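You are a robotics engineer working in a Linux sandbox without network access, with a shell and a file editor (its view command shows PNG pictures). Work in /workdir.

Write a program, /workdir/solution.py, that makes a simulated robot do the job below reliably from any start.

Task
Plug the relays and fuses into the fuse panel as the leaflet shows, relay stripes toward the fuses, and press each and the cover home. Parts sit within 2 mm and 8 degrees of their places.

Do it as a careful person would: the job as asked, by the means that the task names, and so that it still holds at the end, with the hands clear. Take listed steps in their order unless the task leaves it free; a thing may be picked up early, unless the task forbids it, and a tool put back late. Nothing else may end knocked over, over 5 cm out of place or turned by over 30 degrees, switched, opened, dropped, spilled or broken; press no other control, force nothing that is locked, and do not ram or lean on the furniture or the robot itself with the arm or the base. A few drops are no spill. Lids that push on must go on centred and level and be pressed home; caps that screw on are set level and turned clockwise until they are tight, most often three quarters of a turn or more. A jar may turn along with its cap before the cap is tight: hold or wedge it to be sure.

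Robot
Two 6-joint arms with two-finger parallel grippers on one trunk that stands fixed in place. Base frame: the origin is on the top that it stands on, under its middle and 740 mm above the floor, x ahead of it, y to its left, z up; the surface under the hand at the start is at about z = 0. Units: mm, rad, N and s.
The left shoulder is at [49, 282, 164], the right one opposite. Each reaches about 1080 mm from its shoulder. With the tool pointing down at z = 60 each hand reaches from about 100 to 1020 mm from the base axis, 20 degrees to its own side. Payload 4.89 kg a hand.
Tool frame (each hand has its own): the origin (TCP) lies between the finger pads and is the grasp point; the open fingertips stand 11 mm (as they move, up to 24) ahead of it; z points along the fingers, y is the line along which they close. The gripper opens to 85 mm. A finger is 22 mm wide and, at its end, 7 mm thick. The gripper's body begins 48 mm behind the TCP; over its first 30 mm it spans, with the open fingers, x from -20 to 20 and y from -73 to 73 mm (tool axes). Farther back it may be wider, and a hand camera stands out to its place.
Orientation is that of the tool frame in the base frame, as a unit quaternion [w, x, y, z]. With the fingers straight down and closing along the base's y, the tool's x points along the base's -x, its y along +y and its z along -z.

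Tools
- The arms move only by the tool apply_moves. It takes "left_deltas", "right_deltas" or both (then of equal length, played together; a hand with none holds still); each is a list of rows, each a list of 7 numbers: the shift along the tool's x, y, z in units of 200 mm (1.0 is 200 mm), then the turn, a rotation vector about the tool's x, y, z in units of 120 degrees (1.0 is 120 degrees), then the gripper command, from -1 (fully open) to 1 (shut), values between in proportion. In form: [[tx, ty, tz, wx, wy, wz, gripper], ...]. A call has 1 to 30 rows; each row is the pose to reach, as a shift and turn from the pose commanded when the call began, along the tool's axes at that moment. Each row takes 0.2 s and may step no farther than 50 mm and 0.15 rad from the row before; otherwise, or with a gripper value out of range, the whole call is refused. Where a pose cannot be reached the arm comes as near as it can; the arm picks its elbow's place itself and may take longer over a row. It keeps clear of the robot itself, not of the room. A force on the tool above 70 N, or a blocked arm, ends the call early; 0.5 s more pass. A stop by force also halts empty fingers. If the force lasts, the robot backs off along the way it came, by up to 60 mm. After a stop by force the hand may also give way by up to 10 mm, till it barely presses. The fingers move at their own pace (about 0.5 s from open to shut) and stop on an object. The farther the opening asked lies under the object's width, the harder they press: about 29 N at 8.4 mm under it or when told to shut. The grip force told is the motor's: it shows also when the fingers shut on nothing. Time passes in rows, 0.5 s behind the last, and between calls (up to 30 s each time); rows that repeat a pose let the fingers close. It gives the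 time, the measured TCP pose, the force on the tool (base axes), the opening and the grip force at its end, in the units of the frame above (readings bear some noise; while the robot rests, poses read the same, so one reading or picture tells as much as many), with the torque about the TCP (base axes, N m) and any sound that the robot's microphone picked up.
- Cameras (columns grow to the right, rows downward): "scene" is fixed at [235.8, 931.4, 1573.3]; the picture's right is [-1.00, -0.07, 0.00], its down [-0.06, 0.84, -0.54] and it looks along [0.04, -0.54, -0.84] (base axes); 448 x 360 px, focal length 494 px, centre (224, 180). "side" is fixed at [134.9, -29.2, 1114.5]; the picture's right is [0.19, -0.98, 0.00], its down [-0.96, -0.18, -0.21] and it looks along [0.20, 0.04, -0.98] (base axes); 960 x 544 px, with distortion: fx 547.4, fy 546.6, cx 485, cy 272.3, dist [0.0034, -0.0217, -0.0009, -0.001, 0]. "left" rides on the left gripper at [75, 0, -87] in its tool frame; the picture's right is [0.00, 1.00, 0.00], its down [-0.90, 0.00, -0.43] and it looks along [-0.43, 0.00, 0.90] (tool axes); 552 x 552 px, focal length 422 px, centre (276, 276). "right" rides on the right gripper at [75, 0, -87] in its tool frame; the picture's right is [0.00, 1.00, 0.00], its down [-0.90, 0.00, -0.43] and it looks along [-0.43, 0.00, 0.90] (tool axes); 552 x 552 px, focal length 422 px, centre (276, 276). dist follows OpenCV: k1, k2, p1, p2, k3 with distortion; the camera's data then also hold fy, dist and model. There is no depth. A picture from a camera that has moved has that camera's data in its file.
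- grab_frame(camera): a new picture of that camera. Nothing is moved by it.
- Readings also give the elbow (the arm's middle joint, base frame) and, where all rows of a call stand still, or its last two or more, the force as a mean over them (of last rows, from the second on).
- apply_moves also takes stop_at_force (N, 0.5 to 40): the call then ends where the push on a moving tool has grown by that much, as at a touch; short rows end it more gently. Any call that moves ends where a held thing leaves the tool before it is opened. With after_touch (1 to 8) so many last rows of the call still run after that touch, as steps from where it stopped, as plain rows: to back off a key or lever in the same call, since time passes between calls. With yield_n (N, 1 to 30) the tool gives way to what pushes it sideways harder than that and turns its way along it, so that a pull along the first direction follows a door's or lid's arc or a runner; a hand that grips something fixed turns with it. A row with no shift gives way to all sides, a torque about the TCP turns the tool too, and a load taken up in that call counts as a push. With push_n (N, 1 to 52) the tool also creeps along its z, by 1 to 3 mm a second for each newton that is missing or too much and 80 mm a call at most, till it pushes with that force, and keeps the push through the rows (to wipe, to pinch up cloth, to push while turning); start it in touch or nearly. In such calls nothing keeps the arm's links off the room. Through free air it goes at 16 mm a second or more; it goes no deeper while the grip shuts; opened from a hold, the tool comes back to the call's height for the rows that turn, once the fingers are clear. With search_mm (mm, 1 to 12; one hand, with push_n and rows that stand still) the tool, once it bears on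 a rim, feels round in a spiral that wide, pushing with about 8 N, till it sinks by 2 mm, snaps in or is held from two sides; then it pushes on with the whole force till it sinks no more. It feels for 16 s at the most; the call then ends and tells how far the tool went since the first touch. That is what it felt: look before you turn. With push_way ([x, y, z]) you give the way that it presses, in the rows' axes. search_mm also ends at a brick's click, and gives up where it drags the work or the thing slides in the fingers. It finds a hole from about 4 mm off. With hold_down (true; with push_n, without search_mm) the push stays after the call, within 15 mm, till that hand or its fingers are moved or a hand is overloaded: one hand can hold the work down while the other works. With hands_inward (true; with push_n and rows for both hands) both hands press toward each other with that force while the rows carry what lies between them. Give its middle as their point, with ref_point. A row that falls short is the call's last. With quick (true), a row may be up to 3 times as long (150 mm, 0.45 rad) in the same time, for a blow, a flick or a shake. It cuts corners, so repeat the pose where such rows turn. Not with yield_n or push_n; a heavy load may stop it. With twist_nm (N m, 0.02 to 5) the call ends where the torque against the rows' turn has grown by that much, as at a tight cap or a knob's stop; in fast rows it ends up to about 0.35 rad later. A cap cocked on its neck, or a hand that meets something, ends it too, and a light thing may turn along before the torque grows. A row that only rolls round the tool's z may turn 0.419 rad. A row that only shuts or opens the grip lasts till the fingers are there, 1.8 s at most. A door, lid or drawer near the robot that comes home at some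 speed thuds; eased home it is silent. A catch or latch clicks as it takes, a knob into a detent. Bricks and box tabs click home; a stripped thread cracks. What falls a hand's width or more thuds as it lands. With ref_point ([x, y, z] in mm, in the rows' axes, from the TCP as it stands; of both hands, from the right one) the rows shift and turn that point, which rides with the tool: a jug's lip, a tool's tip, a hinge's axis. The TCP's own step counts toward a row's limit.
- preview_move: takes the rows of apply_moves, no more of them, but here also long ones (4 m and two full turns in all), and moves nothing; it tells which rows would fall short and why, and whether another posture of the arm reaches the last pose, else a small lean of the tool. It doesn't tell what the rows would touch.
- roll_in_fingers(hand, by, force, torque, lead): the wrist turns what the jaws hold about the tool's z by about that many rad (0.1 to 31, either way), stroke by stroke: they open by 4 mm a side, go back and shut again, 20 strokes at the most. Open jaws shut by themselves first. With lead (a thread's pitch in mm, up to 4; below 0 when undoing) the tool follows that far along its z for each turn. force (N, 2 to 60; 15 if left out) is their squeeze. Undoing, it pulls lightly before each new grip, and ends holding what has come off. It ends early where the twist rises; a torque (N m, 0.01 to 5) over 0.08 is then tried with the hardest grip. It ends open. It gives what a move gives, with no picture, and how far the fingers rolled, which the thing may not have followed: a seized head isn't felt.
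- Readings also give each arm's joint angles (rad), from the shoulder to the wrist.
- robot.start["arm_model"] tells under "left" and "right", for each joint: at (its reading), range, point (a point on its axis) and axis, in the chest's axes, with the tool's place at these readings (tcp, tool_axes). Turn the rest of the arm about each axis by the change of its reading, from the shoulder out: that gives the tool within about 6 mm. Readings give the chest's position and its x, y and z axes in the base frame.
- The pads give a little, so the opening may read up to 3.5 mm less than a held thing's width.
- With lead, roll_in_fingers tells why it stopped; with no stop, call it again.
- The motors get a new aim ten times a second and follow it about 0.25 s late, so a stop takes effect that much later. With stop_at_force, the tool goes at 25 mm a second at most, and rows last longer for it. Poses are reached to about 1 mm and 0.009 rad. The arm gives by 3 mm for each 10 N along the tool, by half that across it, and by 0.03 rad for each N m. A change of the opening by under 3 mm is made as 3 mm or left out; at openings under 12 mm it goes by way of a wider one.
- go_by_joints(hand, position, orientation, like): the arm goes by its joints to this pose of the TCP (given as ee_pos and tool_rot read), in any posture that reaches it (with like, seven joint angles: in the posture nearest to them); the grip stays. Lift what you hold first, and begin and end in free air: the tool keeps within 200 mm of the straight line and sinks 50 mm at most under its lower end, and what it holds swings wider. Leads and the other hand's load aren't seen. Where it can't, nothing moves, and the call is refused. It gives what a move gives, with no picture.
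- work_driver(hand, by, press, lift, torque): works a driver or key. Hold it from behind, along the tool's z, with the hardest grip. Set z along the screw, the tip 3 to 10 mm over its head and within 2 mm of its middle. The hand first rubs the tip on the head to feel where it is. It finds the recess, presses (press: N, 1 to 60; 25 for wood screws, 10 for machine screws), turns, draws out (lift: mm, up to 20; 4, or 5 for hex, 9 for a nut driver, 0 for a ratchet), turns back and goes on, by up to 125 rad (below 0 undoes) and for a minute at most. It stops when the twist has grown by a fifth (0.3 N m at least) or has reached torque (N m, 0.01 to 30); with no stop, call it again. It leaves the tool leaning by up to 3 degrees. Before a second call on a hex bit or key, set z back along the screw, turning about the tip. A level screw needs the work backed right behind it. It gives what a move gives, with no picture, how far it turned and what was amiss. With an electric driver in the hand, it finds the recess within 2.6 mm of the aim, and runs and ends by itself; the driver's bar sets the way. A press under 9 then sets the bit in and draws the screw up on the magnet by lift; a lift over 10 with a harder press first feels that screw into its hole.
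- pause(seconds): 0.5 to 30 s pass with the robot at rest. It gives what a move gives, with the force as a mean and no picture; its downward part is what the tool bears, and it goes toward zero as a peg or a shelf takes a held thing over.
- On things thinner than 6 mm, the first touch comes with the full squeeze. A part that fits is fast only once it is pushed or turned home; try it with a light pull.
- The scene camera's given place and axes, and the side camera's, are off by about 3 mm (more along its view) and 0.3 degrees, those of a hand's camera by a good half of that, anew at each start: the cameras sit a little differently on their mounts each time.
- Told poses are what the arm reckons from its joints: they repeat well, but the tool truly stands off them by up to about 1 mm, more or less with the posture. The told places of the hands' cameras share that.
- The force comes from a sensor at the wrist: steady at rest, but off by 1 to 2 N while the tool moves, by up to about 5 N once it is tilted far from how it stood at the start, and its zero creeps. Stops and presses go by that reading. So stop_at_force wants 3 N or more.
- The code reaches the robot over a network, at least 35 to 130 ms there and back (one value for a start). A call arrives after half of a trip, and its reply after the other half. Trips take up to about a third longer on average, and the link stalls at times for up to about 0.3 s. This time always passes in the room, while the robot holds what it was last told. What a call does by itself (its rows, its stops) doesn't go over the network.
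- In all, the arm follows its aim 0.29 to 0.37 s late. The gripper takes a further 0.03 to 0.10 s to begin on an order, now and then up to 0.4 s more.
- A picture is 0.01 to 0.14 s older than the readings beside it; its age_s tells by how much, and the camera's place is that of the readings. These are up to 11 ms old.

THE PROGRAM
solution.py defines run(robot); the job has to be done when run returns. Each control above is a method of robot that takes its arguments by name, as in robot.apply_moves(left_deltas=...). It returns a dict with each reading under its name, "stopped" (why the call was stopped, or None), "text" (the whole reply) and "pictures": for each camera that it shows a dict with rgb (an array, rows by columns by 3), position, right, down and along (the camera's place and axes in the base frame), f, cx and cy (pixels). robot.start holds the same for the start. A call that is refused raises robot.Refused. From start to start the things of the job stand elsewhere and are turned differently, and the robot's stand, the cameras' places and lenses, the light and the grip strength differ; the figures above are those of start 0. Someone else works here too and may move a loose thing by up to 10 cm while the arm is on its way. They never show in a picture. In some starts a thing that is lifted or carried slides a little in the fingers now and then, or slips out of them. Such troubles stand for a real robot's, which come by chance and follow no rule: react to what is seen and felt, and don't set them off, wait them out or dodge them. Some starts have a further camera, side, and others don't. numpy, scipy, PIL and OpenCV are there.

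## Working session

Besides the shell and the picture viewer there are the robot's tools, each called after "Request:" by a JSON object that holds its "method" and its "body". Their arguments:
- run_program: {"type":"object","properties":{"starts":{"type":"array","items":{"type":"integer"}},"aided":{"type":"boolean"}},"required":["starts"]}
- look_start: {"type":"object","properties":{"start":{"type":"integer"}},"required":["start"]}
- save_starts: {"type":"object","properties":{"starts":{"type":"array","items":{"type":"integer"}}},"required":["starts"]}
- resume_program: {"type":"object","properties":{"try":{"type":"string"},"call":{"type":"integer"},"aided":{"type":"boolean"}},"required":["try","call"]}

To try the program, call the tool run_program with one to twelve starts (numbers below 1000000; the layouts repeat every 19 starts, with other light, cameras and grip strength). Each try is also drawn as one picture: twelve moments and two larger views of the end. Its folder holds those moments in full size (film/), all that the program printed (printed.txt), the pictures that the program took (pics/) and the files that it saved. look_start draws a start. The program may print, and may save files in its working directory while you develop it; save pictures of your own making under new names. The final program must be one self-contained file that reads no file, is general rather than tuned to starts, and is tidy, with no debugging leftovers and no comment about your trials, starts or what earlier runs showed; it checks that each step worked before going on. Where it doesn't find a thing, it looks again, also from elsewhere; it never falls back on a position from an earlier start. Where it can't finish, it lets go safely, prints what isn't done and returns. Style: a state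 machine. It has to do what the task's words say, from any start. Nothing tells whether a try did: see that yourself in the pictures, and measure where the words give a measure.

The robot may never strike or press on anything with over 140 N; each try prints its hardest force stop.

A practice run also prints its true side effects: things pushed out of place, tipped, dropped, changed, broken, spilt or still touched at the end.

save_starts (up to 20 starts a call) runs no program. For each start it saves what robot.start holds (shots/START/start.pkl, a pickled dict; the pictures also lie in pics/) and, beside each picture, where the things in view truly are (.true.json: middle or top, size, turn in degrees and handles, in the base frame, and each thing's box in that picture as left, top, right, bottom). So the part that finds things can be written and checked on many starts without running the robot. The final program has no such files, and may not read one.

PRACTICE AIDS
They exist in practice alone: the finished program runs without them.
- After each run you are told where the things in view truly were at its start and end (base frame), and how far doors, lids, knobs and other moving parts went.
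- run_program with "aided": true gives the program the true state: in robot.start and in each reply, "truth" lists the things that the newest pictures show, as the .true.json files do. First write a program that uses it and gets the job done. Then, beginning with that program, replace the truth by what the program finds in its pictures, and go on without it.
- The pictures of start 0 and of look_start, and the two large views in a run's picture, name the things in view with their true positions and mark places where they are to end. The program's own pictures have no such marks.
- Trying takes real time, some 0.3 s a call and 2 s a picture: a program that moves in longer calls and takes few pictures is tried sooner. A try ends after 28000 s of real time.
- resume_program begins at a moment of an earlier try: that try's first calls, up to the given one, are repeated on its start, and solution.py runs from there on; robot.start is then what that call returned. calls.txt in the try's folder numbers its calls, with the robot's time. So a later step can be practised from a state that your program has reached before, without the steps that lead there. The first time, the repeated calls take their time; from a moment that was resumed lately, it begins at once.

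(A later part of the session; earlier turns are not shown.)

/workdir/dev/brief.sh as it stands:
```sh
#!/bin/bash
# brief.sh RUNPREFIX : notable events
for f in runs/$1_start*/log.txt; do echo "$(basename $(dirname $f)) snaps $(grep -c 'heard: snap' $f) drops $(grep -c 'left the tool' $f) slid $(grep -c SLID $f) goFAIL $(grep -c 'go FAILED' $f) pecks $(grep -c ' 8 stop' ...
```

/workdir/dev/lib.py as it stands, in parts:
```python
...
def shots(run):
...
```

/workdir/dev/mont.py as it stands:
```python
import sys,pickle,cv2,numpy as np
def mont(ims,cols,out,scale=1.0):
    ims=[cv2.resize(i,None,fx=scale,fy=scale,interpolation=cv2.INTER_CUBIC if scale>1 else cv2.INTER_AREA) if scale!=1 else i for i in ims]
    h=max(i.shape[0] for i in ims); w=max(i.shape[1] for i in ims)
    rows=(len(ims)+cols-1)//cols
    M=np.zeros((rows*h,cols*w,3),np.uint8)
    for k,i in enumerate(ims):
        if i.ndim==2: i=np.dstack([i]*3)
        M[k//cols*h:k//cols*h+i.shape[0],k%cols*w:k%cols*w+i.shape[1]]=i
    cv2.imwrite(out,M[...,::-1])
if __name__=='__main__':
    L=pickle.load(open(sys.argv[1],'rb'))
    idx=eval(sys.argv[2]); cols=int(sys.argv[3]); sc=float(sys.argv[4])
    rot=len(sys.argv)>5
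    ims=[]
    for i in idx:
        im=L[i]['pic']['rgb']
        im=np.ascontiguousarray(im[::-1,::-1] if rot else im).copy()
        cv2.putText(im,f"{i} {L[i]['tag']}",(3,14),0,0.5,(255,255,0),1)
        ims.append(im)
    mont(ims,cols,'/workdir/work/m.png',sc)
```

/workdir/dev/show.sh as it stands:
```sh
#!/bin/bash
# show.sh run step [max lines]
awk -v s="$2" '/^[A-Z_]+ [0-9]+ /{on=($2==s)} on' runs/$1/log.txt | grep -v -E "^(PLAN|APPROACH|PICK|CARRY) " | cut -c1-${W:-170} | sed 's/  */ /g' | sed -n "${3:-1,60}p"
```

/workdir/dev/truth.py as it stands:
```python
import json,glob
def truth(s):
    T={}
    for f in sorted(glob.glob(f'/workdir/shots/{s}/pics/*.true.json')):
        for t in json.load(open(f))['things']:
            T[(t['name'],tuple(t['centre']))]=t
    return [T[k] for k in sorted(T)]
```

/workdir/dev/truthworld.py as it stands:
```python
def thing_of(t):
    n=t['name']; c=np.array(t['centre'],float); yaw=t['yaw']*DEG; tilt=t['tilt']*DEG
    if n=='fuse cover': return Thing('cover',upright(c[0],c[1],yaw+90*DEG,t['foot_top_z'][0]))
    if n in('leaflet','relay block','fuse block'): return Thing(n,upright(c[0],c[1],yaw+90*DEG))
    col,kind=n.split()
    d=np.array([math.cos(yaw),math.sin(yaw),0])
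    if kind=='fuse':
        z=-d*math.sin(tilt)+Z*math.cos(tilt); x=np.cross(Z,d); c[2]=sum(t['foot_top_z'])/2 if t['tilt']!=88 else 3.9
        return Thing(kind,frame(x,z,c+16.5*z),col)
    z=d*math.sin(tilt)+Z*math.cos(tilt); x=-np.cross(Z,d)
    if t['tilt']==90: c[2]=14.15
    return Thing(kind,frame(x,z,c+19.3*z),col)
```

Request:
{"method": "run_program", "body": {"starts": [208,209,210,211,212,213,214,215,216,217], "aided": true}}

```text
start 208: the program ran to its end; ended at 2222 s after 1066 calls; force stops 0; side effects: none; picture: runs/022_start208/film.png
truly, at the start (base frame, mm): black relay middle [465.0, 361.0, 14.0], turned -99.0 degrees; blue relay middle [253.0, 129.0, 14.0], turned 113.0 degrees; black relay middle [381.0, 192.0, 20.0], turned 62.0 degrees; white relay middle [280.0, 278.0, 14.0], turned -75.0 degrees; blue relay middle [272.0, 184.0, 14.0], turned 12.0 degrees; green fuse middle [220.0, 26.0, 4.0], turned -164.0 degrees; yellow fuse middle [222.0, -348.0, 4.0], turned 46.0 degrees; red fuse middle [312.0, -345.0, 4.0], turned 41.0 degrees; green fuse middle [217.0, -232.0, 4.0], turned 5.0 degrees; orange fuse middle [454.0, -362.0, 4.0], turned 119.0 degrees; blue fuse middle [523.0, -327.0, 4.0], turned 160.0 degrees; yellow fuse middle [507.0, -266.0, 4.0], turned 4.0 degrees; orange fuse middle [226.0, -49.0, 4.0], turned 15.0 degrees; fuse cover middle [498.0, 107.0, 14.0], turned -106.0 degrees; leaflet middle [669.0, -17.0, 133.0], turned -90.0 degrees; fuse block middle [370.0, -235.0, 11.0], turned -90.0 degrees
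truly, at the end (base frame, mm): black relay middle [404.0, 136.0, 34.0], turned -90.0 degrees; blue relay middle [404.0, 88.0, 34.0], turned -90.0 degrees; black relay middle [404.0, 40.0, 34.0], turned -90.0 degrees; white relay middle [404.0, -8.0, 34.0], turned -90.0 degrees; blue relay middle [404.0, -56.0, 34.0], turned -90.0 degrees; green fuse middle [340.0, 54.0, 31.0], turned -90.0 degrees; yellow fuse middle [340.0, -27.0, 31.0], turned -90.0 degrees; red fuse middle [340.0, 81.0, 31.0], turned 90.0 degrees; green fuse middle [340.0, 135.0, 31.0], turned 90.0 degrees; orange fuse middle [340.0, 27.0, 31.0], turned -90.0 degrees; blue fuse middle [340.0, 0.0, 31.0], turned -90.0 degrees; yellow fuse middle [340.0, 108.0, 31.0], turned -90.0 degrees; orange fuse middle [340.0, -54.0, 31.0], turned -90.0 degrees; fuse cover middle [340.0, 40.0, 40.0], turned -90.0 degrees
All parts and the cover are pressed home.
S lip liFlFlip lip lip lFlip lip lFlip lFlFlip lip lFlip lip lFlip lSlDlFlip C lSlip  t2222 r1754

start 209: the program ran to its end; ended at 1595 s after 757 calls; force stops 0; side effects: none; picture: runs/022_start209/film.png
truly, at the start (base frame, mm): black relay middle [465.0, 181.0, 14.0], turned -152.0 degrees; blue relay middle [427.0, 326.0, 14.0], turned 172.0 degrees; black relay middle [245.0, -14.0, 14.0], turned -23.0 degrees; white relay middle [342.0, 341.0, 14.0], turned -77.0 degrees; blue relay middle [450.0, -43.0, 14.0], turned -96.0 degrees; green fuse middle [578.0, -408.0, 4.0], turned 40.0 degrees; yellow fuse middle [463.0, -305.0, 4.0], turned 83.0 degrees; red fuse middle [490.0, -213.0, 4.0], turned 171.0 degrees; green fuse middle [228.0, -402.0, 4.0], turned 140.0 degrees; orange fuse middle [276.0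, -193.0, 4.0], turned 7.0 degrees; blue fuse middle [286.0, -268.0, 4.0], turned -105.0 degrees; yellow fuse middle [467.0, -435.0, 4.0], turned -102.0 degrees; orange fuse middle [234.0, -111.0, 4.0], turned -159.0 degrees; fuse cover middle [514.0, -44.0, 14.0], turned -90.0 degrees; leaflet middle [665.0, -2.0, 133.0], turned -89.0 degrees; fuse block middle [359.0, -319.0, 11.0], turned -95.0 degrees
truly, at the end (base frame, mm): black relay middle [404.0, 36.0, 34.0], turned -90.0 degrees; blue relay middle [404.0, -12.0, 34.0], turned -90.0 degrees; black relay middle [404.0, -60.0, 34.0], turned -90.0 degrees; white relay middle [404.0, -108.0, 34.0], turned -90.0 degrees; blue relay middle [404.0, -156.0, 34.0], turned -90.0 degrees; green fuse middle [340.0, 35.0, 31.0], turned 90.0 degrees; yellow fuse middle [340.0, -127.0, 31.0], turned 90.0 degrees; red fuse middle [340.0, -19.0, 31.0], turned 90.0 degrees; green fuse middle [340.0, -46.0, 31.0], turned 90.0 degrees; orange fuse middle [340.0, -154.0, 31.0], turned 90.0 degrees; blue fuse middle [340.0, -100.0, 31.0], turned 90.0 degrees; yellow fuse middle [340.0, 8.0, 31.0], turned 90.0 degrees; orange fuse middle [340.0, -73.0, 31.0], turned -90.0 degrees; fuse cover middle [340.0, -60.0, 40.0], turned -90.0 degrees
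All parts and the cover are pressed home.
S lip lip lFlip lDlip lip lip lip lip lip lFlip lFlip lFlip lDlFlip C lip  t1595 r1489

start 210: the program ran to its end; ended at 2664 s after 1157 calls; force stops 0; side effects: none; picture: runs/022_start210/film.png
truly, at the start (base frame, mm): black relay middle [207.0, 418.0, 14.0], turned -123.0 degrees; blue relay middle [286.0, 143.0, 14.0], turned 81.0 degrees; black relay middle [231.0, 472.0, 14.0], turned 30.0 degrees; white relay middle [356.0, 355.0, 14.0], turned -75.0 degrees; blue relay middle [484.0, 424.0, 14.0], turned 12.0 degrees; green fuse middle [231.0, 118.0, 4.0], turned 175.0 degrees; yellow fuse middle [517.0, -25.0, 4.0], turned -106.0 degrees; red fuse middle [180.0, -243.0, 4.0], turned -134.0 degrees; green fuse middle [226.0, -46.0, 4.0], turned -102.0 degrees; orange fuse middle [410.0, -398.0, 4.0], turned 171.0 degrees; blue fuse middle [234.0, 5.0, 4.0], turned -90.0 degrees; yellow fuse middle [531.0, -108.0, 4.0], turned -160.0 degrees; orange fuse middle [220.0, -380.0, 4.0], turned 7.0 degrees; fuse cover middle [514.0, 129.0, 14.0], turned -99.0 degrees; leaflet middle [678.0, 1.0, 133.0], turned -89.0 degrees; fuse block middle [370.0, -235.0, 11.0], turned -90.0 degrees
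truly, at the end (base frame, mm): black relay middle [404.0, 40.0, 34.0], turned -90.0 degrees; blue relay middle [404.0, 88.0, 34.0], turned -90.0 degrees; black relay middle [404.0, 136.0, 34.0], turned -90.0 degrees; white relay middle [404.0, -8.0, 34.0], turned -90.0 degrees; blue relay middle [404.0, -56.0, 34.0], turned -90.0 degrees; green fuse middle [340.0, 135.0, 31.0], turned -90.0 degrees; yellow fuse middle [340.0, -28.0, 31.0], turned -90.0 degrees; red fuse middle [180.0, -243.0, 4.0], turned -134.0 degrees; green fuse middle [287.0, 5.0, 14.0], turned -35.0 degrees; orange fuse middle [410.0, -398.0, 4.0], turned 171.0 degrees; blue fuse middle [234.0, 5.0, 4.0], turned -90.0 degrees; yellow fuse middle [340.0, 107.0, 31.0], turned -90.0 degrees; orange fuse middle [220.0, -380.0, 4.0], turned 7.0 degrees; fuse cover middle [514.0, 129.0, 14.0], turned -99.0 degrees
Not done: green fuse, orange fuse, orange fuse, red fuse, blue fuse, cover
S lDlip lDlFlFlFlip lSlDlFlip lFlip lFlip lFlip lSlFlip lip lip lFlip lFlSlDlDlDlDlDlDlDlDlDlDlDlDlDlDl t2664 r2090

start 211: the simulator could not run this start; take another

start 212: the simulator could not run this start; take another

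start 213: the simulator could not run this start; take another

start 214: the program ran to its end; ended at 2831 s after 1298 calls; force stops 0; side effects: none; picture: runs/022_start214/film.png
truly, at the start (base frame, mm): black relay middle [305.0, 187.0, 14.0], turned 75.0 degrees; blue relay middle [257.0, 45.0, 14.0], turned -153.0 degrees; black relay middle [107.0, 226.0, 14.0], turned 171.0 degrees; white relay middle [94.0, 170.0, 14.0], turned -20.0 degrees; blue relay middle [217.0, 291.0, 14.0], turned -134.0 degrees; green fuse middle [282.0, -530.0, 4.0], turned -178.0 degrees; yellow fuse middle [267.0, -266.0, 4.0], turned 83.0 degrees; red fuse middle [67.0, -71.0, 4.0], turned -138.0 degrees; green fuse middle [69.0, -239.0, 4.0], turned 139.0 degrees; orange fuse middle [331.0, -378.0, 4.0], turned 5.0 degrees; blue fuse middle [381.0, -308.0, 4.0], turned 22.0 degrees; yellow fuse middle [305.0, -46.0, 4.0], turned 171.0 degrees; orange fuse middle [394.0, -459.0, 4.0], turned 161.0 degrees; fuse cover middle [355.0, -110.0, 14.0], turned -90.0 degrees; leaflet middle [539.0, -110.0, 133.0], turned -90.0 degrees; relay block middle [220.0, 175.0, 11.0], turned -90.0 degrees
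truly, at the end (base frame, mm): black relay middle [254.0, -110.0, 34.0], turned -90.0 degrees; blue relay middle [254.0, -206.0, 34.0], turned -90.0 degrees; black relay middle [254.0, -14.0, 34.0], turned -89.0 degrees; white relay middle [254.0, -158.0, 34.0], turned -90.0 degrees; blue relay middle [254.0, -62.0, 34.0], turned -91.0 degrees; green fuse middle [190.0, -15.0, 31.0], turned 90.0 degrees; yellow fuse middle [190.0, -42.0, 31.0], turned 90.0 degrees; red fuse middle [190.0, -69.0, 31.0], turned 90.0 degrees; green fuse middle [190.0, -96.0, 31.0], turned 90.0 degrees; orange fuse middle [190.0, -204.0, 31.0], turned 90.0 degrees; blue fuse middle [190.0, -150.0, 31.0], turned 90.0 degrees; yellow fuse middle [190.0, -177.0, 31.0], turned 90.0 degrees; orange fuse middle [190.0, -123.0, 31.0], turned 90.0 degrees; fuse cover middle [190.0, -110.0, 40.0], turned -90.0 degrees
All parts and the cover are pressed home.
S lFlip lFlip lSlip lDlFlip lFlip lFlFlip lFlip lSlSlDllSlip lFlSlDlip lip lFlFlip lDlDlFlip lFlip C lip  t2831 r2230

start 215: the simulator could not run this start; take another

start 216: the program ran to its end; ended at 2114 s after 996 calls; force stops 0; side effects: none; picture: runs/022_start216/film.png
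truly, at the start (base frame, mm): black relay middle [265.0, -67.0, 14.0], turned -142.0 degrees; blue relay middle [419.0, 98.0, 14.0], turned -103.0 degrees; black relay middle [506.0, 184.0, 14.0], turned -166.0 degrees; white relay middle [322.0, 115.0, 14.0], turned -174.0 degrees; blue relay middle [259.0, 263.0, 14.0], turned 17.0 degrees; green fuse middle [278.0, -392.0, 4.0], turned 127.0 degrees; yellow fuse middle [184.0, -102.0, 4.0], turned 104.0 degrees; red fuse middle [181.0, -255.0, 4.0], turned 32.0 degrees; green fuse middle [204.0, -33.0, 4.0], turned -53.0 degrees; orange fuse middle [234.0, -175.0, 4.0], turned -74.0 degrees; blue fuse middle [473.0, -384.0, 4.0], turned 33.0 degrees; yellow fuse middle [470.0, -245.0, 4.0], turned 41.0 degrees; orange fuse middle [462.0, -96.0, 4.0], turned 92.0 degrees; fuse cover middle [539.0, -313.0, 14.0], turned 88.0 degrees; fuse block middle [370.0, -335.0, 11.0], turned -90.0 degrees; leaflet middle [689.0, -33.0, 133.0], turned -92.0 degrees
truly, at the end (base frame, mm): black relay middle [404.0, -60.0, 34.0], turned -90.0 degrees; blue relay middle [404.0, -156.0, 34.0], turned -89.0 degrees; black relay middle [404.0, 36.0, 34.0], turned -90.0 degrees; white relay middle [404.0, -108.0, 34.0], turned -90.0 degrees; blue relay middle [404.0, -12.0, 34.0], turned -91.0 degrees; green fuse middle [340.0, 35.0, 31.0], turned -90.0 degrees; yellow fuse middle [340.0, -127.0, 31.0], turned 90.0 degrees; red fuse middle [340.0, -19.0, 31.0], turned 90.0 degrees; green fuse middle [340.0, -46.0, 31.0], turned -90.0 degrees; orange fuse middle [340.0, -154.0, 31.0], turned 90.0 degrees; blue fuse middle [340.0, -100.0, 31.0], turned 90.0 degrees; yellow fuse middle [340.0, 8.0, 31.0], turned 90.0 degrees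; orange fuse middle [340.0, -73.0, 31.0], turned 90.0 degrees; fuse cover middle [340.0, -60.0, 40.0], turned -90.0 degrees
All parts and the cover are pressed home.
S lFlFlip lFlip lFlip llip lFlip lip lip lSlDllDlip lFlip lDlFlFlip lip lFlip lFlip C lip  t2114 r1747

start 217: the program ran to its end; ended at 3008 s after 1438 calls; force stops 0; side effects: none; picture: runs/022_start217/film.png
truly, at the start (base frame, mm): black relay middle [186.0, 370.0, 14.0], turned 26.0 degrees; blue relay middle [337.0, 95.0, 14.0], turned -36.0 degrees; black relay middle [104.0, 314.0, 14.0], turned -117.0 degrees; white relay middle [91.0, -22.0, 14.0], turned 46.0 degrees; blue relay middle [353.0, 208.0, 14.0], turned -60.0 degrees; green fuse middle [378.0, -366.0, 4.0], turned -122.0 degrees; yellow fuse middle [218.0, -234.0, 4.0], turned -85.0 degrees; green fuse middle [395.0, -258.0, 4.0], turned 79.0 degrees; orange fuse middle [86.0, -193.0, 4.0], turned 38.0 degrees; blue fuse middle [234.0, -513.0, 4.0], turned -34.0 degrees; yellow fuse middle [316.0, -304.0, 4.0], turned -59.0 degrees; orange fuse middle [299.0, -145.0, 4.0], turned -102.0 degrees; fuse cover middle [370.0, -63.0, 14.0], turned 84.0 degrees; leaflet middle [539.0, -60.0, 133.0], turned -90.0 degrees
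truly, at the end (base frame, mm): black relay middle [254.0, -60.0, 34.0], turned -90.0 degrees; blue relay middle [254.0, -156.0, 34.0], turned -90.0 degrees; black relay middle [254.0, 36.0, 34.0], turned -90.0 degrees; white relay middle [254.0, -108.0, 34.0], turned -90.0 degrees; blue relay middle [254.0, -12.0, 34.0], turned -89.0 degrees; green fuse middle [190.0, 34.0, 31.0], turned 90.0 degrees; yellow fuse middle [190.0, -127.0, 31.0], turned 90.0 degrees; red fuse middle [194.0, -19.0, 38.0], turned -90.0 degrees; green fuse middle [190.0, -46.0, 31.0], turned 90.0 degrees; orange fuse middle [190.0, -154.0, 31.0], turned 90.0 degrees; blue fuse middle [234.0, -513.0, 4.0], turned -34.0 degrees; yellow fuse middle [190.0, 8.0, 31.0], turned -90.0 degrees; orange fuse middle [190.0, -74.0, 31.0], turned -90.0 degrees; fuse cover middle [370.0, -63.0, 14.0], turned 84.0 degrees
Not done: red fuse, blue fuse, cover
S lDllFlip lFlip lip lFlip lFlip lFlip lFlip lFlip lip lDlip lFlip lFlip lSlSliFlSlSlSlSlSlSlSlSlDlDlDlDlS t3008 r2209
```

```bash
cd /workdir; ls runs | tail -12; dev/brief.sh 022; W=190 dev/show.sh 022_start210 8 1,50
```

```text
021_start206
021_start207
022_start208
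022_start209
022_start210
022_start211
022_start212
022_start213
022_start214
022_start215
022_start216
022_start217
022_start208 snaps 14 drops 2 slid 2 goFAIL 1 pecks 55
022_start209 snaps 14 drops 0 slid 0 goFAIL 0 pecks 26
022_start210 snaps 8 drops 3 slid 4 goFAIL 6 pecks 25
 push_home FAILED
022_start214 snaps 14 drops 4 slid 2 goFAIL 10 pecks 27
022_start216 snaps 14 drops 1 slid 5 goFAIL 1 pecks 27
022_start217 snaps 11 drops 0 slid 1 goFAIL 4 pecks 48
LOCATE 8 ('fuse', 'green') #858 t1946 r1698
 examine pic 162 [225.4 -39.8 4.2] z [ 2. 10. 0.] ev 0.92 True
 examine pic 163 [225.5 -39.8 4.2] z [ 2. 10. 0.] ev 0.84 True
 move left plug lean 43 open 45.1 merit 2.04 to [338.5 54.2 48. ]
 refit pic 164 [ 0.5 -0. 0. ] 0.0deg ev 0.86
 SLID pic 166
SET_DOWN 8 #881 t1995 r1719
 #883 l [229. -24.2 26.8] F [-3.6 3.1 -0.6] gap 29.3 4 stop 
LOCATE 8 ('fuse', 'green') #885 t2003 r1722
 examine pic 167 [224.3 -42.1 4.2] z [ 2. 10. 0.] ev 0.90 True
 examine pic 168 [224.3 -42.5 4.2] z [ 2. 10. 0.] ev 0.82 True
 move left plug lean 48 open 45.1 merit 2.00 to [338.5 54.2 48. ]
 refit pic 169 [-0.3 -0.2 0. ] 0.4deg ev 0.84
 #904 l [295. 21.8 101.1] F [-3.1 3.2 -2.5] gap 0.0 stopped in row 20 (left hand): the held thing left the tool; the commanded pose is now the measured one 
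 go FAILED left [338.5 74.5 95.4] at [295. 21.8 101.1]
SURVEY 8 #905 t2049 r1742
 stock 18 [('relay block', 261, 359), ('fuse block', 369, -234), ('orange fuse', 214, -379), ('blue fuse', 232, 10), ('orange fuse', 414, -398), ('red fuse', 183, -238), ('cover', 511, 13
LOCATE 8 ('fuse', 'green') #950 t2122 r1776
 examine pic 185 [336.4 133.9 41.5] z [10. 0. 0.] ev 0.80 True
 examine pic 186 [336.9 135. 40.2] z [10. 0. 0.] ev 0.75 True
 move right drag lean 0 open 0.0 merit 0.00 to [312.9 135.2 40.2]
 refit pic 187 [-1.2 -0.2 0. ] 0.4deg ev 0.74
DRAG 8 #963 t2175 r1804
LOCATE 8 ('fuse', 'green') #966 t2182 r1806
 examine pic 188 [342.7 135. 40.2] z [-10. -0. 0.] ev 0.82 True
 examine pic 189 [336.6 135. 40.2] z [10. 0. 0.] ev 0.74 True
 move right drag lean 0 open 0.0 merit 0.00 to [312.6 135.1 40.2]
 refit pic 190 [-2.3 -0.5 0. ] 0.7deg ev 0.72
DRAG 8 #976 t2209 r1827
LOCATE 8 ('fuse', 'green') #979 t2216 r1830
 examine pic 191 [342.1 135.6 40.8] z [-10. 0. -1.] ev 0.87 True
 examine pic 192 [336.4 134.6 40.2] z [10. -0. 0.] ev 0.73 True
 move right drag lean 0 open 0.0 merit 0.00 to [308.8 88.5 40.2]
 refit pic 193 [-0.4 -0.5 0. ] 0.1deg ev 0.77
DRAG 8 #989 t2241 r1848
LOCATE 8 ('fuse', 'green') #992 t2249 r1850
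 examine pic 194 [336.8 136.2 40.6] z [10. -0. 1.] ev 0.88 True
 examine pic 195 [342.9 134.5 40.2] z [-10. -0. 0.] ev 0.70 True
 move right drag lean 0 open 0.0 merit 0.00 to [434.8 257. 40.2]
 refit pic 196 [ 0. -0.4 0. ] 0.3deg ev 0.60
DRAG 8 #1002 t2268 r1861
LOCATE 8 ('fuse', 'green') #1005 t2275 r1864
 examine pic 197 [335.9 134.3 40.2] z [10. 0. 0.] ev 0.78 True
 examine pic 198 [342.7 134.4 40.2] z [-10. -0. 0.] ev 0.67 True
 move right drag lean 0 open 0.0 merit 0.00 to [352.2 190.6 40.2]
 refit pic 199 [-0.8 0.4 0. ] 0.2deg ev 0.66
DRAG 8 #1015 t2293 r1875
LOCATE 8 ('fuse', 'green') #1018 t2300 r1877
 examine pic 200 [335.2 134.7 40.2] z [10. 0. 0.] ev 0.79 True
 examine pic 201 [341.2 134.7 40.2] z [-10. -0. 0.] ev 0.69 True
```

```bash
cd /workdir; W=190 dev/show.sh 022_start217 11 1,75
```

```text
LOCATE 11 ('fuse', 'red') #728 t1634 r1495
 go FAILED left [ 58.3 -281.4 146.2] at [410.6 232.3 536.9]
 examine pic 121 [ 63.7 -292.4 4.2] z [-5. 8. 0.] ev 0.80 True
 preview left hand would fall short: row 29, 30 (row 29: the arm would meet the robot's body; short by 5.0 mm and 0.07 rad; no clear posture reaches the last pose from here; it do
 preview left hand would fall short: row 29, 30 (row 29: the arm would meet the robot's body; short by 5.0 mm and 0.07 rad; no clear posture reaches the last pose from here; it do
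 go FAILED left [ 47.4 -278.7 76.6] at [ 68.5 -261.1 142.3]
 examine pic 122 [ 63.5 -291.9 4.2] z [-5. 8. 0.] ev 0.68 True
 move left fetch lean 13 open 45.1 merit 0.53 to [349. 120. 4.6]
 refit pic 123 [0.2 0.2 0. ] 0.2deg ev 0.77
SET_DOWN 11 #759 t1718 r1531
 #761 l [339.8 119.8 26.7] F [-0.2 -1.5 -0.1] gap 29.1 4 stop 
LOCATE 11 ('fuse', 'red') #763 t1726 r1534
 examine pic 124 [361.6 119.8 4.2] z [-10. -0. 0.] ev 0.90 True
 examine pic 125 [361.3 119.9 4.2] z [-10. 0. 0.] ev 0.85 True
 move left plug lean 48 open 45.1 merit 1.61 to [190.9 -19.5 48. ]
 refit pic 126 [1.4 0.2 0. ] 0.6deg ev 0.87
PLUG_IN 11 #784 t1778 r1566
 #786 l [190.3 -39.5 62.1] F [-1.7 0.1 2.3] gap 29.1 8 stop off [-0.6 0.2 6.2]
 #787 l [190.3 -39.5 62. ] F [-1.4 0.2 3.2] gap 29.1 8 stop off [-0.6 0.2 6.1]
 #788 l [190.2 -39.7 61.8] F [-1.5 0. 3.3] gap 29.1 13 stop off [-0.7 0. 6. ]
PRESS 11 #790 t1790 r1572
 refit pic 129 [ 0.9 -6.1 0. ] 2.0deg ev 0.34
LOCATE 11 ('fuse', 'red') #793 t1794 r1575
 examine pic 130 [200.3 -31.3 40.2] z [ 2. -10. 0.] ev 0.56 True
 examine pic 131 [190.3 -29.3 30.2] z [ -0. -10. 0.] ev 0.56 True
SURVEY 11 #799 t1804 r1583
 stock 18 [('relay block', 179, 219), ('fuse block', 221, -334), ('blue fuse', 230, -510), ('cover', 371, -63), ('red fuse', 189, -31)]
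LOCATE 11 ('fuse', 'red') #846 t1892 r1626
 examine pic 146 [188.5 -35.7 40.2] z [10. -1. 0.] ev 0.61 True
 examine pic 147 [188.3 -36.2 40.2] z [10. 1. 0.] ev 0.57 True
SURVEY 11 #853 t1917 r1638
 stock 18 [('relay block', 179, 219), ('fuse block', 220, -335), ('blue fuse', 230, -510), ('cover', 370, -63), ('red fuse', 206, -33)]
LOCATE 11 ('fuse', 'red') #898 t1993 r1674
 examine pic 162 [197.3 -38.9 40.2] z [-10. 1. 0.] ev 0.69 True
 examine pic 163 [192.2 -37.6 41.7] z [-2. -1. 10.] ev 0.68 True
 move right plug lean 15 open 45.1 merit 1.95 to [190.8 -19.2 48. ]
 refit pic 164 [0.3 2.4 0. ] 4.8deg ev 0.56
PLUG_IN 11 #918 t2064 r1727
 #920 r [190.6 -12.3 69. ] F [-0.3 0.3 0.1] gap 30.1 8 stop off [-0.1 0.2 9.3]
 #921 r [190.8 -11.9 68.8] F [-0.1 -0.1 0.5] gap 30.1 8 stop off [0.1 0.6 9.1]
 #924 r [190.3 -13.8 68.8] F [0.2 0.4 0.6] gap 30.1 8 stop off [-0.5 -1.4 9.1]
 #927 r [190.5 -9.8 68.8] F [-0.2 0.4 0.4] gap 30.1 8 stop off [-0.3 2.7 9. ]
 #930 r [188.9 -12. 68.7] F [ 0.3 -0.2 0.2] gap 30.1 8 stop off [-1.8 0.4 9. ]
 #933 r [192. -12.6 68.7] F [ 0.3 0.3 -0.1] gap 30.1 8 stop off [ 1.2 -0.2 9. ]
 #936 r [190.1 -13.3 68.8] F [ 0.2 -0.1 0.8] gap 30.1 8 stop off [-0.7 -0.8 9. ]
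 #939 r [189. -11.3 69. ] F [0.3 0.1 0.8] gap 30.1 8 stop off [-1.7 1.1 9.3]
 #942 r [191.8 -13.8 68.6] F [0. 0.4 0.2] gap 30.1 8 stop off [ 1. -1.4 8.9]
 #945 r [192. -10.8 68.3] F [ 0.3 -0.3 0. ] gap 30.1 8 stop off [1.3 1.7 8.5]
 #948 r [190.6 -14.4 68.6] F [0.8 0.6 0.5] gap 30.1 8 stop off [-0.2 -2. 8.9]
 #951 r [190.3 -9.6 68.1] F [ 0.2 -0.2 0.5] gap 29.6 8 stop off [-0.5 2.8 8.4]
 #954 r [188.5 -11.5 68.1] F [ 0.3 -0.7 0.9] gap 29.6 8 stop off [-2.3 1. 8.4]
 #957 r [193.4 -12.7 68.1] F [0. 0.4 0.5] gap 29.6 8 stop off [ 2.7 -0.3 8.4]
 #960 r [188.9 -14.9 67.9] F [ 0. -0.2 0.5] gap 29.6 8 stop off [-1.9 -2.5 8.2]
 #963 r [189.8 -9.5 68. ] F [ 0.7 -0.7 0. ] gap 29.6 8 stop off [-1. 3. 8.3]
 #966 r [192.3 -14.8 67.9] F [-0.3 0.1 0.3] gap 29.6 8 stop off [ 1.6 -2.3 8.2]
 #969 r [191.7 -10. 67.5] F [0. 0.6 0. ] gap 29.6 8 stop off [0.9 2.4 7.8]
 #972 r [187.8 -13.1 67.8] F [-0.1 -0.5 -0.5] gap 29.6 8 stop off [-3. -0.7 8.1]
 #975 r [188. -10.9 67.5] F [-0.3 -0.6 -0.5] gap 29.6 8 stop off [-2.8 1.6 7.7]
 #978 r [193.4 -13.6 67.5] F [-0.1 0.1 0.2] gap 29.6 8 stop off [ 2.7 -1.2 7.8]
 #981 r [193.4 -10.8 67.4] F [-0.4 0.1 0.5] gap 29.6 8 stop off [2.6 1.6 7.7]
 #984 r [188.1 -14.7 67.5] F [ 0.1 -0.3 -0.1] gap 29.6 8 stop off [-2.7 -2.2 7.7]
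 #987 r [187.5 -9.3 67.4] F [ 0.1 -0.4 0.2] gap 29.6 8 stop off [-3.3 3.1 7.7]
SET_DOWN 11 #990 t2181 r1779
 #992 r [188.4 -32.2 65.7] F [ 0.2 0.1 -0.2] gap 29.6 4 stop 
LOCATE 11 ('fuse', 'red') #994 t2189 r1783
 examine pic 167 [189.3 -38.4 40.9] z [10. 0. 0.] ev 0.67 True
 examine pic 168 [192.3 -33.1 42.9] z [8. 2. 5.] ev 0.59 True
SURVEY 11 #1003 t2209 r1795
 stock 18 [('relay block', 179, 219), ('fuse block', 221, -334), ('blue fuse', 231, -511), ('cover', 371, -63), ('red fuse', 191, -31)]
LOCATE 11 ('fuse', 'red') #1048 t2282 r1831
 examine pic 183 [191.2 -37.2 40.2] z [10. -0. 0.] ev 0.60 True
 examine pic 184 [190. -37.6 40.2] z [10. 0. 0.] ev 0.58 True
SURVEY 11 #1055 t2306 r1840
 stock 17 [('relay block', 179, 219), ('fuse block', 220, -335), ('blue fuse', 230, -510), ('cover', 370, -63)]
LOCATE 11 ('fuse', 'red') #1100 t2376 r1875
```

```bash
cd /workdir; ls -la runs/022_start211 runs/022_start215; cat runs/022_start211/printed.txt 2>/dev/null | tail -5; free -g; df -h /workdir | tail -1; W=190 dev/show.sh 022_start217 11 76,140 | grep -v stock
```

```text
runs/022_start211:
total 120
drwxr-xr-x  4 agent agent   4096 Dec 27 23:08 .
drwxr-xr-x 64 agent agent   4096 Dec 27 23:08 ..
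drwxr-xr-x  2 agent agent   4096 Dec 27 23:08 .link
drwxr-xr-x  2 agent agent   4096 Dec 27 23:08 pics
-rw-r--r--  1 agent agent      0 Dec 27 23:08 printed.txt
-rw-r--r--  1 agent agent 105806 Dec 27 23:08 solution.py

runs/022_start215:
total 120
drwxr-xr-x  4 agent agent   4096 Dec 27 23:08 .
drwxr-xr-x 64 agent agent   4096 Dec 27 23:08 ..
drwxr-xr-x  2 agent agent   4096 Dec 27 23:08 .link
drwxr-xr-x  2 agent agent   4096 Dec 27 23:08 pics
-rw-r--r--  1 agent agent      0 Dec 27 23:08 printed.txt
-rw-r--r--  1 agent agent 105806 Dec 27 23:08 solution.py
               total        used        free      shared  buff/cache   available
Mem:               3           0           3           0           0           3
Swap:              0           0           0
/dev/vda        252G  7.1G   75G   9% /
SURVEY 11 #1100 t2376 r1875
LOCATE 11 ('fuse', 'red') #1144 t2458 r1920
SURVEY 11 #1144 t2458 r1920
LOCATE 11 ('fuse', 'red') #1188 t2535 r1959
SURVEY 11 #1188 t2535 r1959
LOCATE 11 ('fuse', 'red') #1232 t2604 r1994
SURVEY 11 #1232 t2604 r1994
LOCATE 11 ('fuse', 'red') #1276 t2675 r2029
SURVEY 11 #1276 t2675 r2029
LOCATE 11 ('fuse', 'red') #1321 t2747 r2064
SURVEY 11 #1321 t2747 r2064
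LOCATE 11 ('fuse', 'red') #1365 t2817 r2100
 examine pic 283 [183.7 -32.3 40.2] z [ 0. -10. 0.] ev 0.56 True
 examine pic 284 [188.8 -30.3 40.8] z [10. -0. 1.] ev 0.65 True
 move left drag lean 0 open 0.0 merit 0.00 to [180.1 -34.1 41.7]
 refit pic 285 [ 2.5 -0.1 0. ] 1.7deg ev 0.51
DRAG 11 #1376 t2851 r2117
 #1378 l [190.5 -31. 77.1] F [-0.1 -0.7 2.6] gap 0.0 3.5 stop 
 #1379 l [169.5 -34.2 76.7] F [ 0.2 -0.8 3.3] gap 0.0 5 
LOCATE 11 ('fuse', 'red') #1380 t2859 r2120
 examine pic 286 [176.8 -30.7 40.2] z [ 2. -10. 0.] ev 0.59 True
 examine pic 287 [184.2 -35.9 40.2] z [10. 1. 0.] ev 0.62 True
 move right drag lean 0 open 0.0 merit 0.00 to [208. -19.7 40.2]
 refit pic 288 [ 1.2 -2.6 0. ] 4.3deg ev 0.54
DRAG 11 #1393 t2896 r2142
 #1395 r [184.9 -36.8 77.1] F [ 0.1 -0.3 0.1] gap 0.0 3.5 stop 
 #1396 r [196.6 -19.5 79.2] F [-1.5 -0.3 3.9] gap 0.0 5 
LOCATE 11 ('fuse', 'red') #1397 t2905 r2146
 examine pic 289 [189. -19.3 40.2] z [10. 1. 0.] ev 0.75 True
 examine pic 290 [190.8 -20. 40.4] z [10. 0. 2.] ev 0.77 True
 move right drag lean 0 open 0.0 merit 0.00 to [214.5 -34.8 42.2]
 refit pic 291 [-4.3 -0.4 0. ] 2.2deg ev 0.67
DRAG 11 #1409 t2939 r2166
 #1411 r [188.7 -19.8 81.2] F [-0.3 -0.8 -0.7] gap 0.0 3.5 stop 
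 #1412 r [203.3 -35.8 77.2] F [-0.7 -0.4 0. ] gap 0.0 5 
LOCATE 11 ('fuse', 'red') #1413 t2947 r2170
 examine pic 292 [203.1 -18.2 40.7] z [-10. -0. -2.] ev 0.72 True
 examine pic 293 [198.1 -17. 41.2] z [-10. 1. 2.] ev 0.74 True
 move right drag lean 0 open 0.0 merit 0.00 to [207.9 -72.6 43.4]
 refit pic 294 [ 0.2 -3. 0. ] 9.9deg ev 0.66
DRAG 11 #1423 t2972 r2191
 #1425 r [198. -16.9 80.9] F [-0.1 -0.3 -0.3] gap 0.0 3.5 stop 
 #1426 r [218.1 -72.4 64. ] F [-0.4 -0.3 -0.2] gap 0.0 5 
LOCATE 11 ('fuse', 'red') #1427 t2982 r2195
 examine pic 295 [222.4 -68.5 8.7] z [ -0. -0. -10.] ev 0.40 True
 examine pic 296 [216.5 -64.3 9.2] z [ -0. 0. -10.] ev 0.37 True
SURVEY 11 #1433 t2994 r2204
FINISH 11 #1433 t2994 r2204
```

```bash
cd /workdir; cat dev/pics.py dev/inhand.py; python3 - <<'E'
exec(open('/workdir/dev/lib.py').read())
S,pic=shots('022_start217')
for i in range(126,132):
    s=S[i]; print(i,s['state'],s['cam'],s['call'],[ (t['name'],t.get('middle'),t.get('turn')) for t in (s['truth'] or []) if 'red' in t['name']])
print(S[128]['truth'][0])
E
```

```text
exec(open('/workdir/dev/lib.py').read())
# pics.py size cols run:i,j,k ...   crops around the believed part
W=int(sys.argv[1]); ims=[]
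for a in sys.argv[3:]:
    run,idx=a.split(':'); S,pic=shots(run)
    for i in eval(f'[{idx}]'):
        s=S[i]; p=pic(i,False); t=Thing(*s['part']) if s['part'] else None
        if s['state']=='CARRY': t.pose=s['pose']@inverse(s['grasp'])
        uv=p.project(t.centre[None])[0][0] if t and W<552 else np.array([276.,276]); uv=np.clip(uv,W/2,552-W/2)
        im=np.uint8(255*(cv2.getRectSubPix(p.rgb,(W,W),tuple(map(float,uv-0.5)))/255.)**0.75)
        if t: draw(im,p,t.boxes(),off=uv-W/2)
        cv2.putText(im,f"{run[-2:]}:{i} {s['state']}",(2,12),0,0.4,(255,255,0)); ims.append(im)
mont(ims,int(sys.argv[2]),'work/m.png',1 if W<552 else 0.65)
exec(open('/workdir/dev/lib.py').read())
# inhand.py run:i,j ... crops of the held part, believed outline drawn
ims=[]
for a in sys.argv[1:]:
    run,idx=a.split(':'); S,pic=shots(run)
    for i in eval(f'[{idx}]'):
        s=S[i]; p=pic(i,False); t=Thing(*s['part'])
        t.pose=p.told@inverse(CAMERA_ON_TOOL)@inverse(s['grasp'])
        uv=np.array([276.,330]); W=200; k=1.6
        im=np.uint8(255*(cv2.getRectSubPix(p.rgb,(W,W),tuple(map(float,uv-0.5)))/255.)**0.75)
        im=cv2.resize(im,None,fx=k,fy=k,interpolation=cv2.INTER_CUBIC)
        draw(im,p,t.boxes()[:1],k=k,off=uv-W/2)
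        cv2.putText(im,f"{run[-2:]}:{i} {s['state']}",(2,12),0,0.4,(255,255,0)); ims.append(im)
mont(ims,4,'work/m.png',1)
126 APPROACH left 773 [('red fuse', None, None)]
127 PICK left 778 [('red fuse', None, None)]
128 CARRY left 784 [('red fuse', None, None)]
129 PRESS left 793 [('red fuse', None, None)]
130 LOCATE left 796 [('red fuse', None, None)]
131 LOCATE left 799 [('red fuse', None, None)]
{'name': 'black relay', 'centre': [254.0, -60.0, 34.0], 'size': [28.0, 28.0, 38.0], 'yaw': -90.0, 'tilt': 0, 'foot_top_z': [15.0, 53.0]}
```

```bash
cd /workdir; python3 - <<'E'
exec(open('/workdir/dev/lib.py').read())
S,pic=shots('022_start217')
for i in list(range(126,132))+[162,164,165,166,167]:
    s=S[i]; print(i,s['state'],s['cam'],s['call'],[ (t['centre'],t['yaw'],t['tilt']) for t in (s['truth'] or []) if 'red' in t['name']])
E
python3 dev/pics.py 300 3 022_start217:127,128,129,130,131,162
```

```text
126 APPROACH left 773 [([366.0, 120.0, 4.0], 0.0, 88)]
127 PICK left 778 [([366.0, 120.0, 4.0], -1.0, 88)]
128 CARRY left 784 [([191.0, -20.0, 73.0], -90.0, 0)]
129 PRESS left 793 [([190.0, -29.0, 38.0], -90.0, 37)]
130 LOCATE left 796 [([190.0, -29.0, 38.0], -90.0, 37)]
131 LOCATE left 799 [([190.0, -29.0, 38.0], -90.0, 37)]
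162 LOCATE left 901 [([190.0, -29.0, 38.0], -90.0, 37)]
164 APPROACH right 909 [([190.0, -29.0, 38.0], -90.0, 37)]
165 PICK right 914 [([191.0, -29.0, 38.0], -89.0, 37)]
166 CARRY right 918 [([189.0, -12.0, 73.0], -98.0, 32)]
167 LOCATE right 997 [([191.0, -29.0, 38.0], -90.0, 37)]
```

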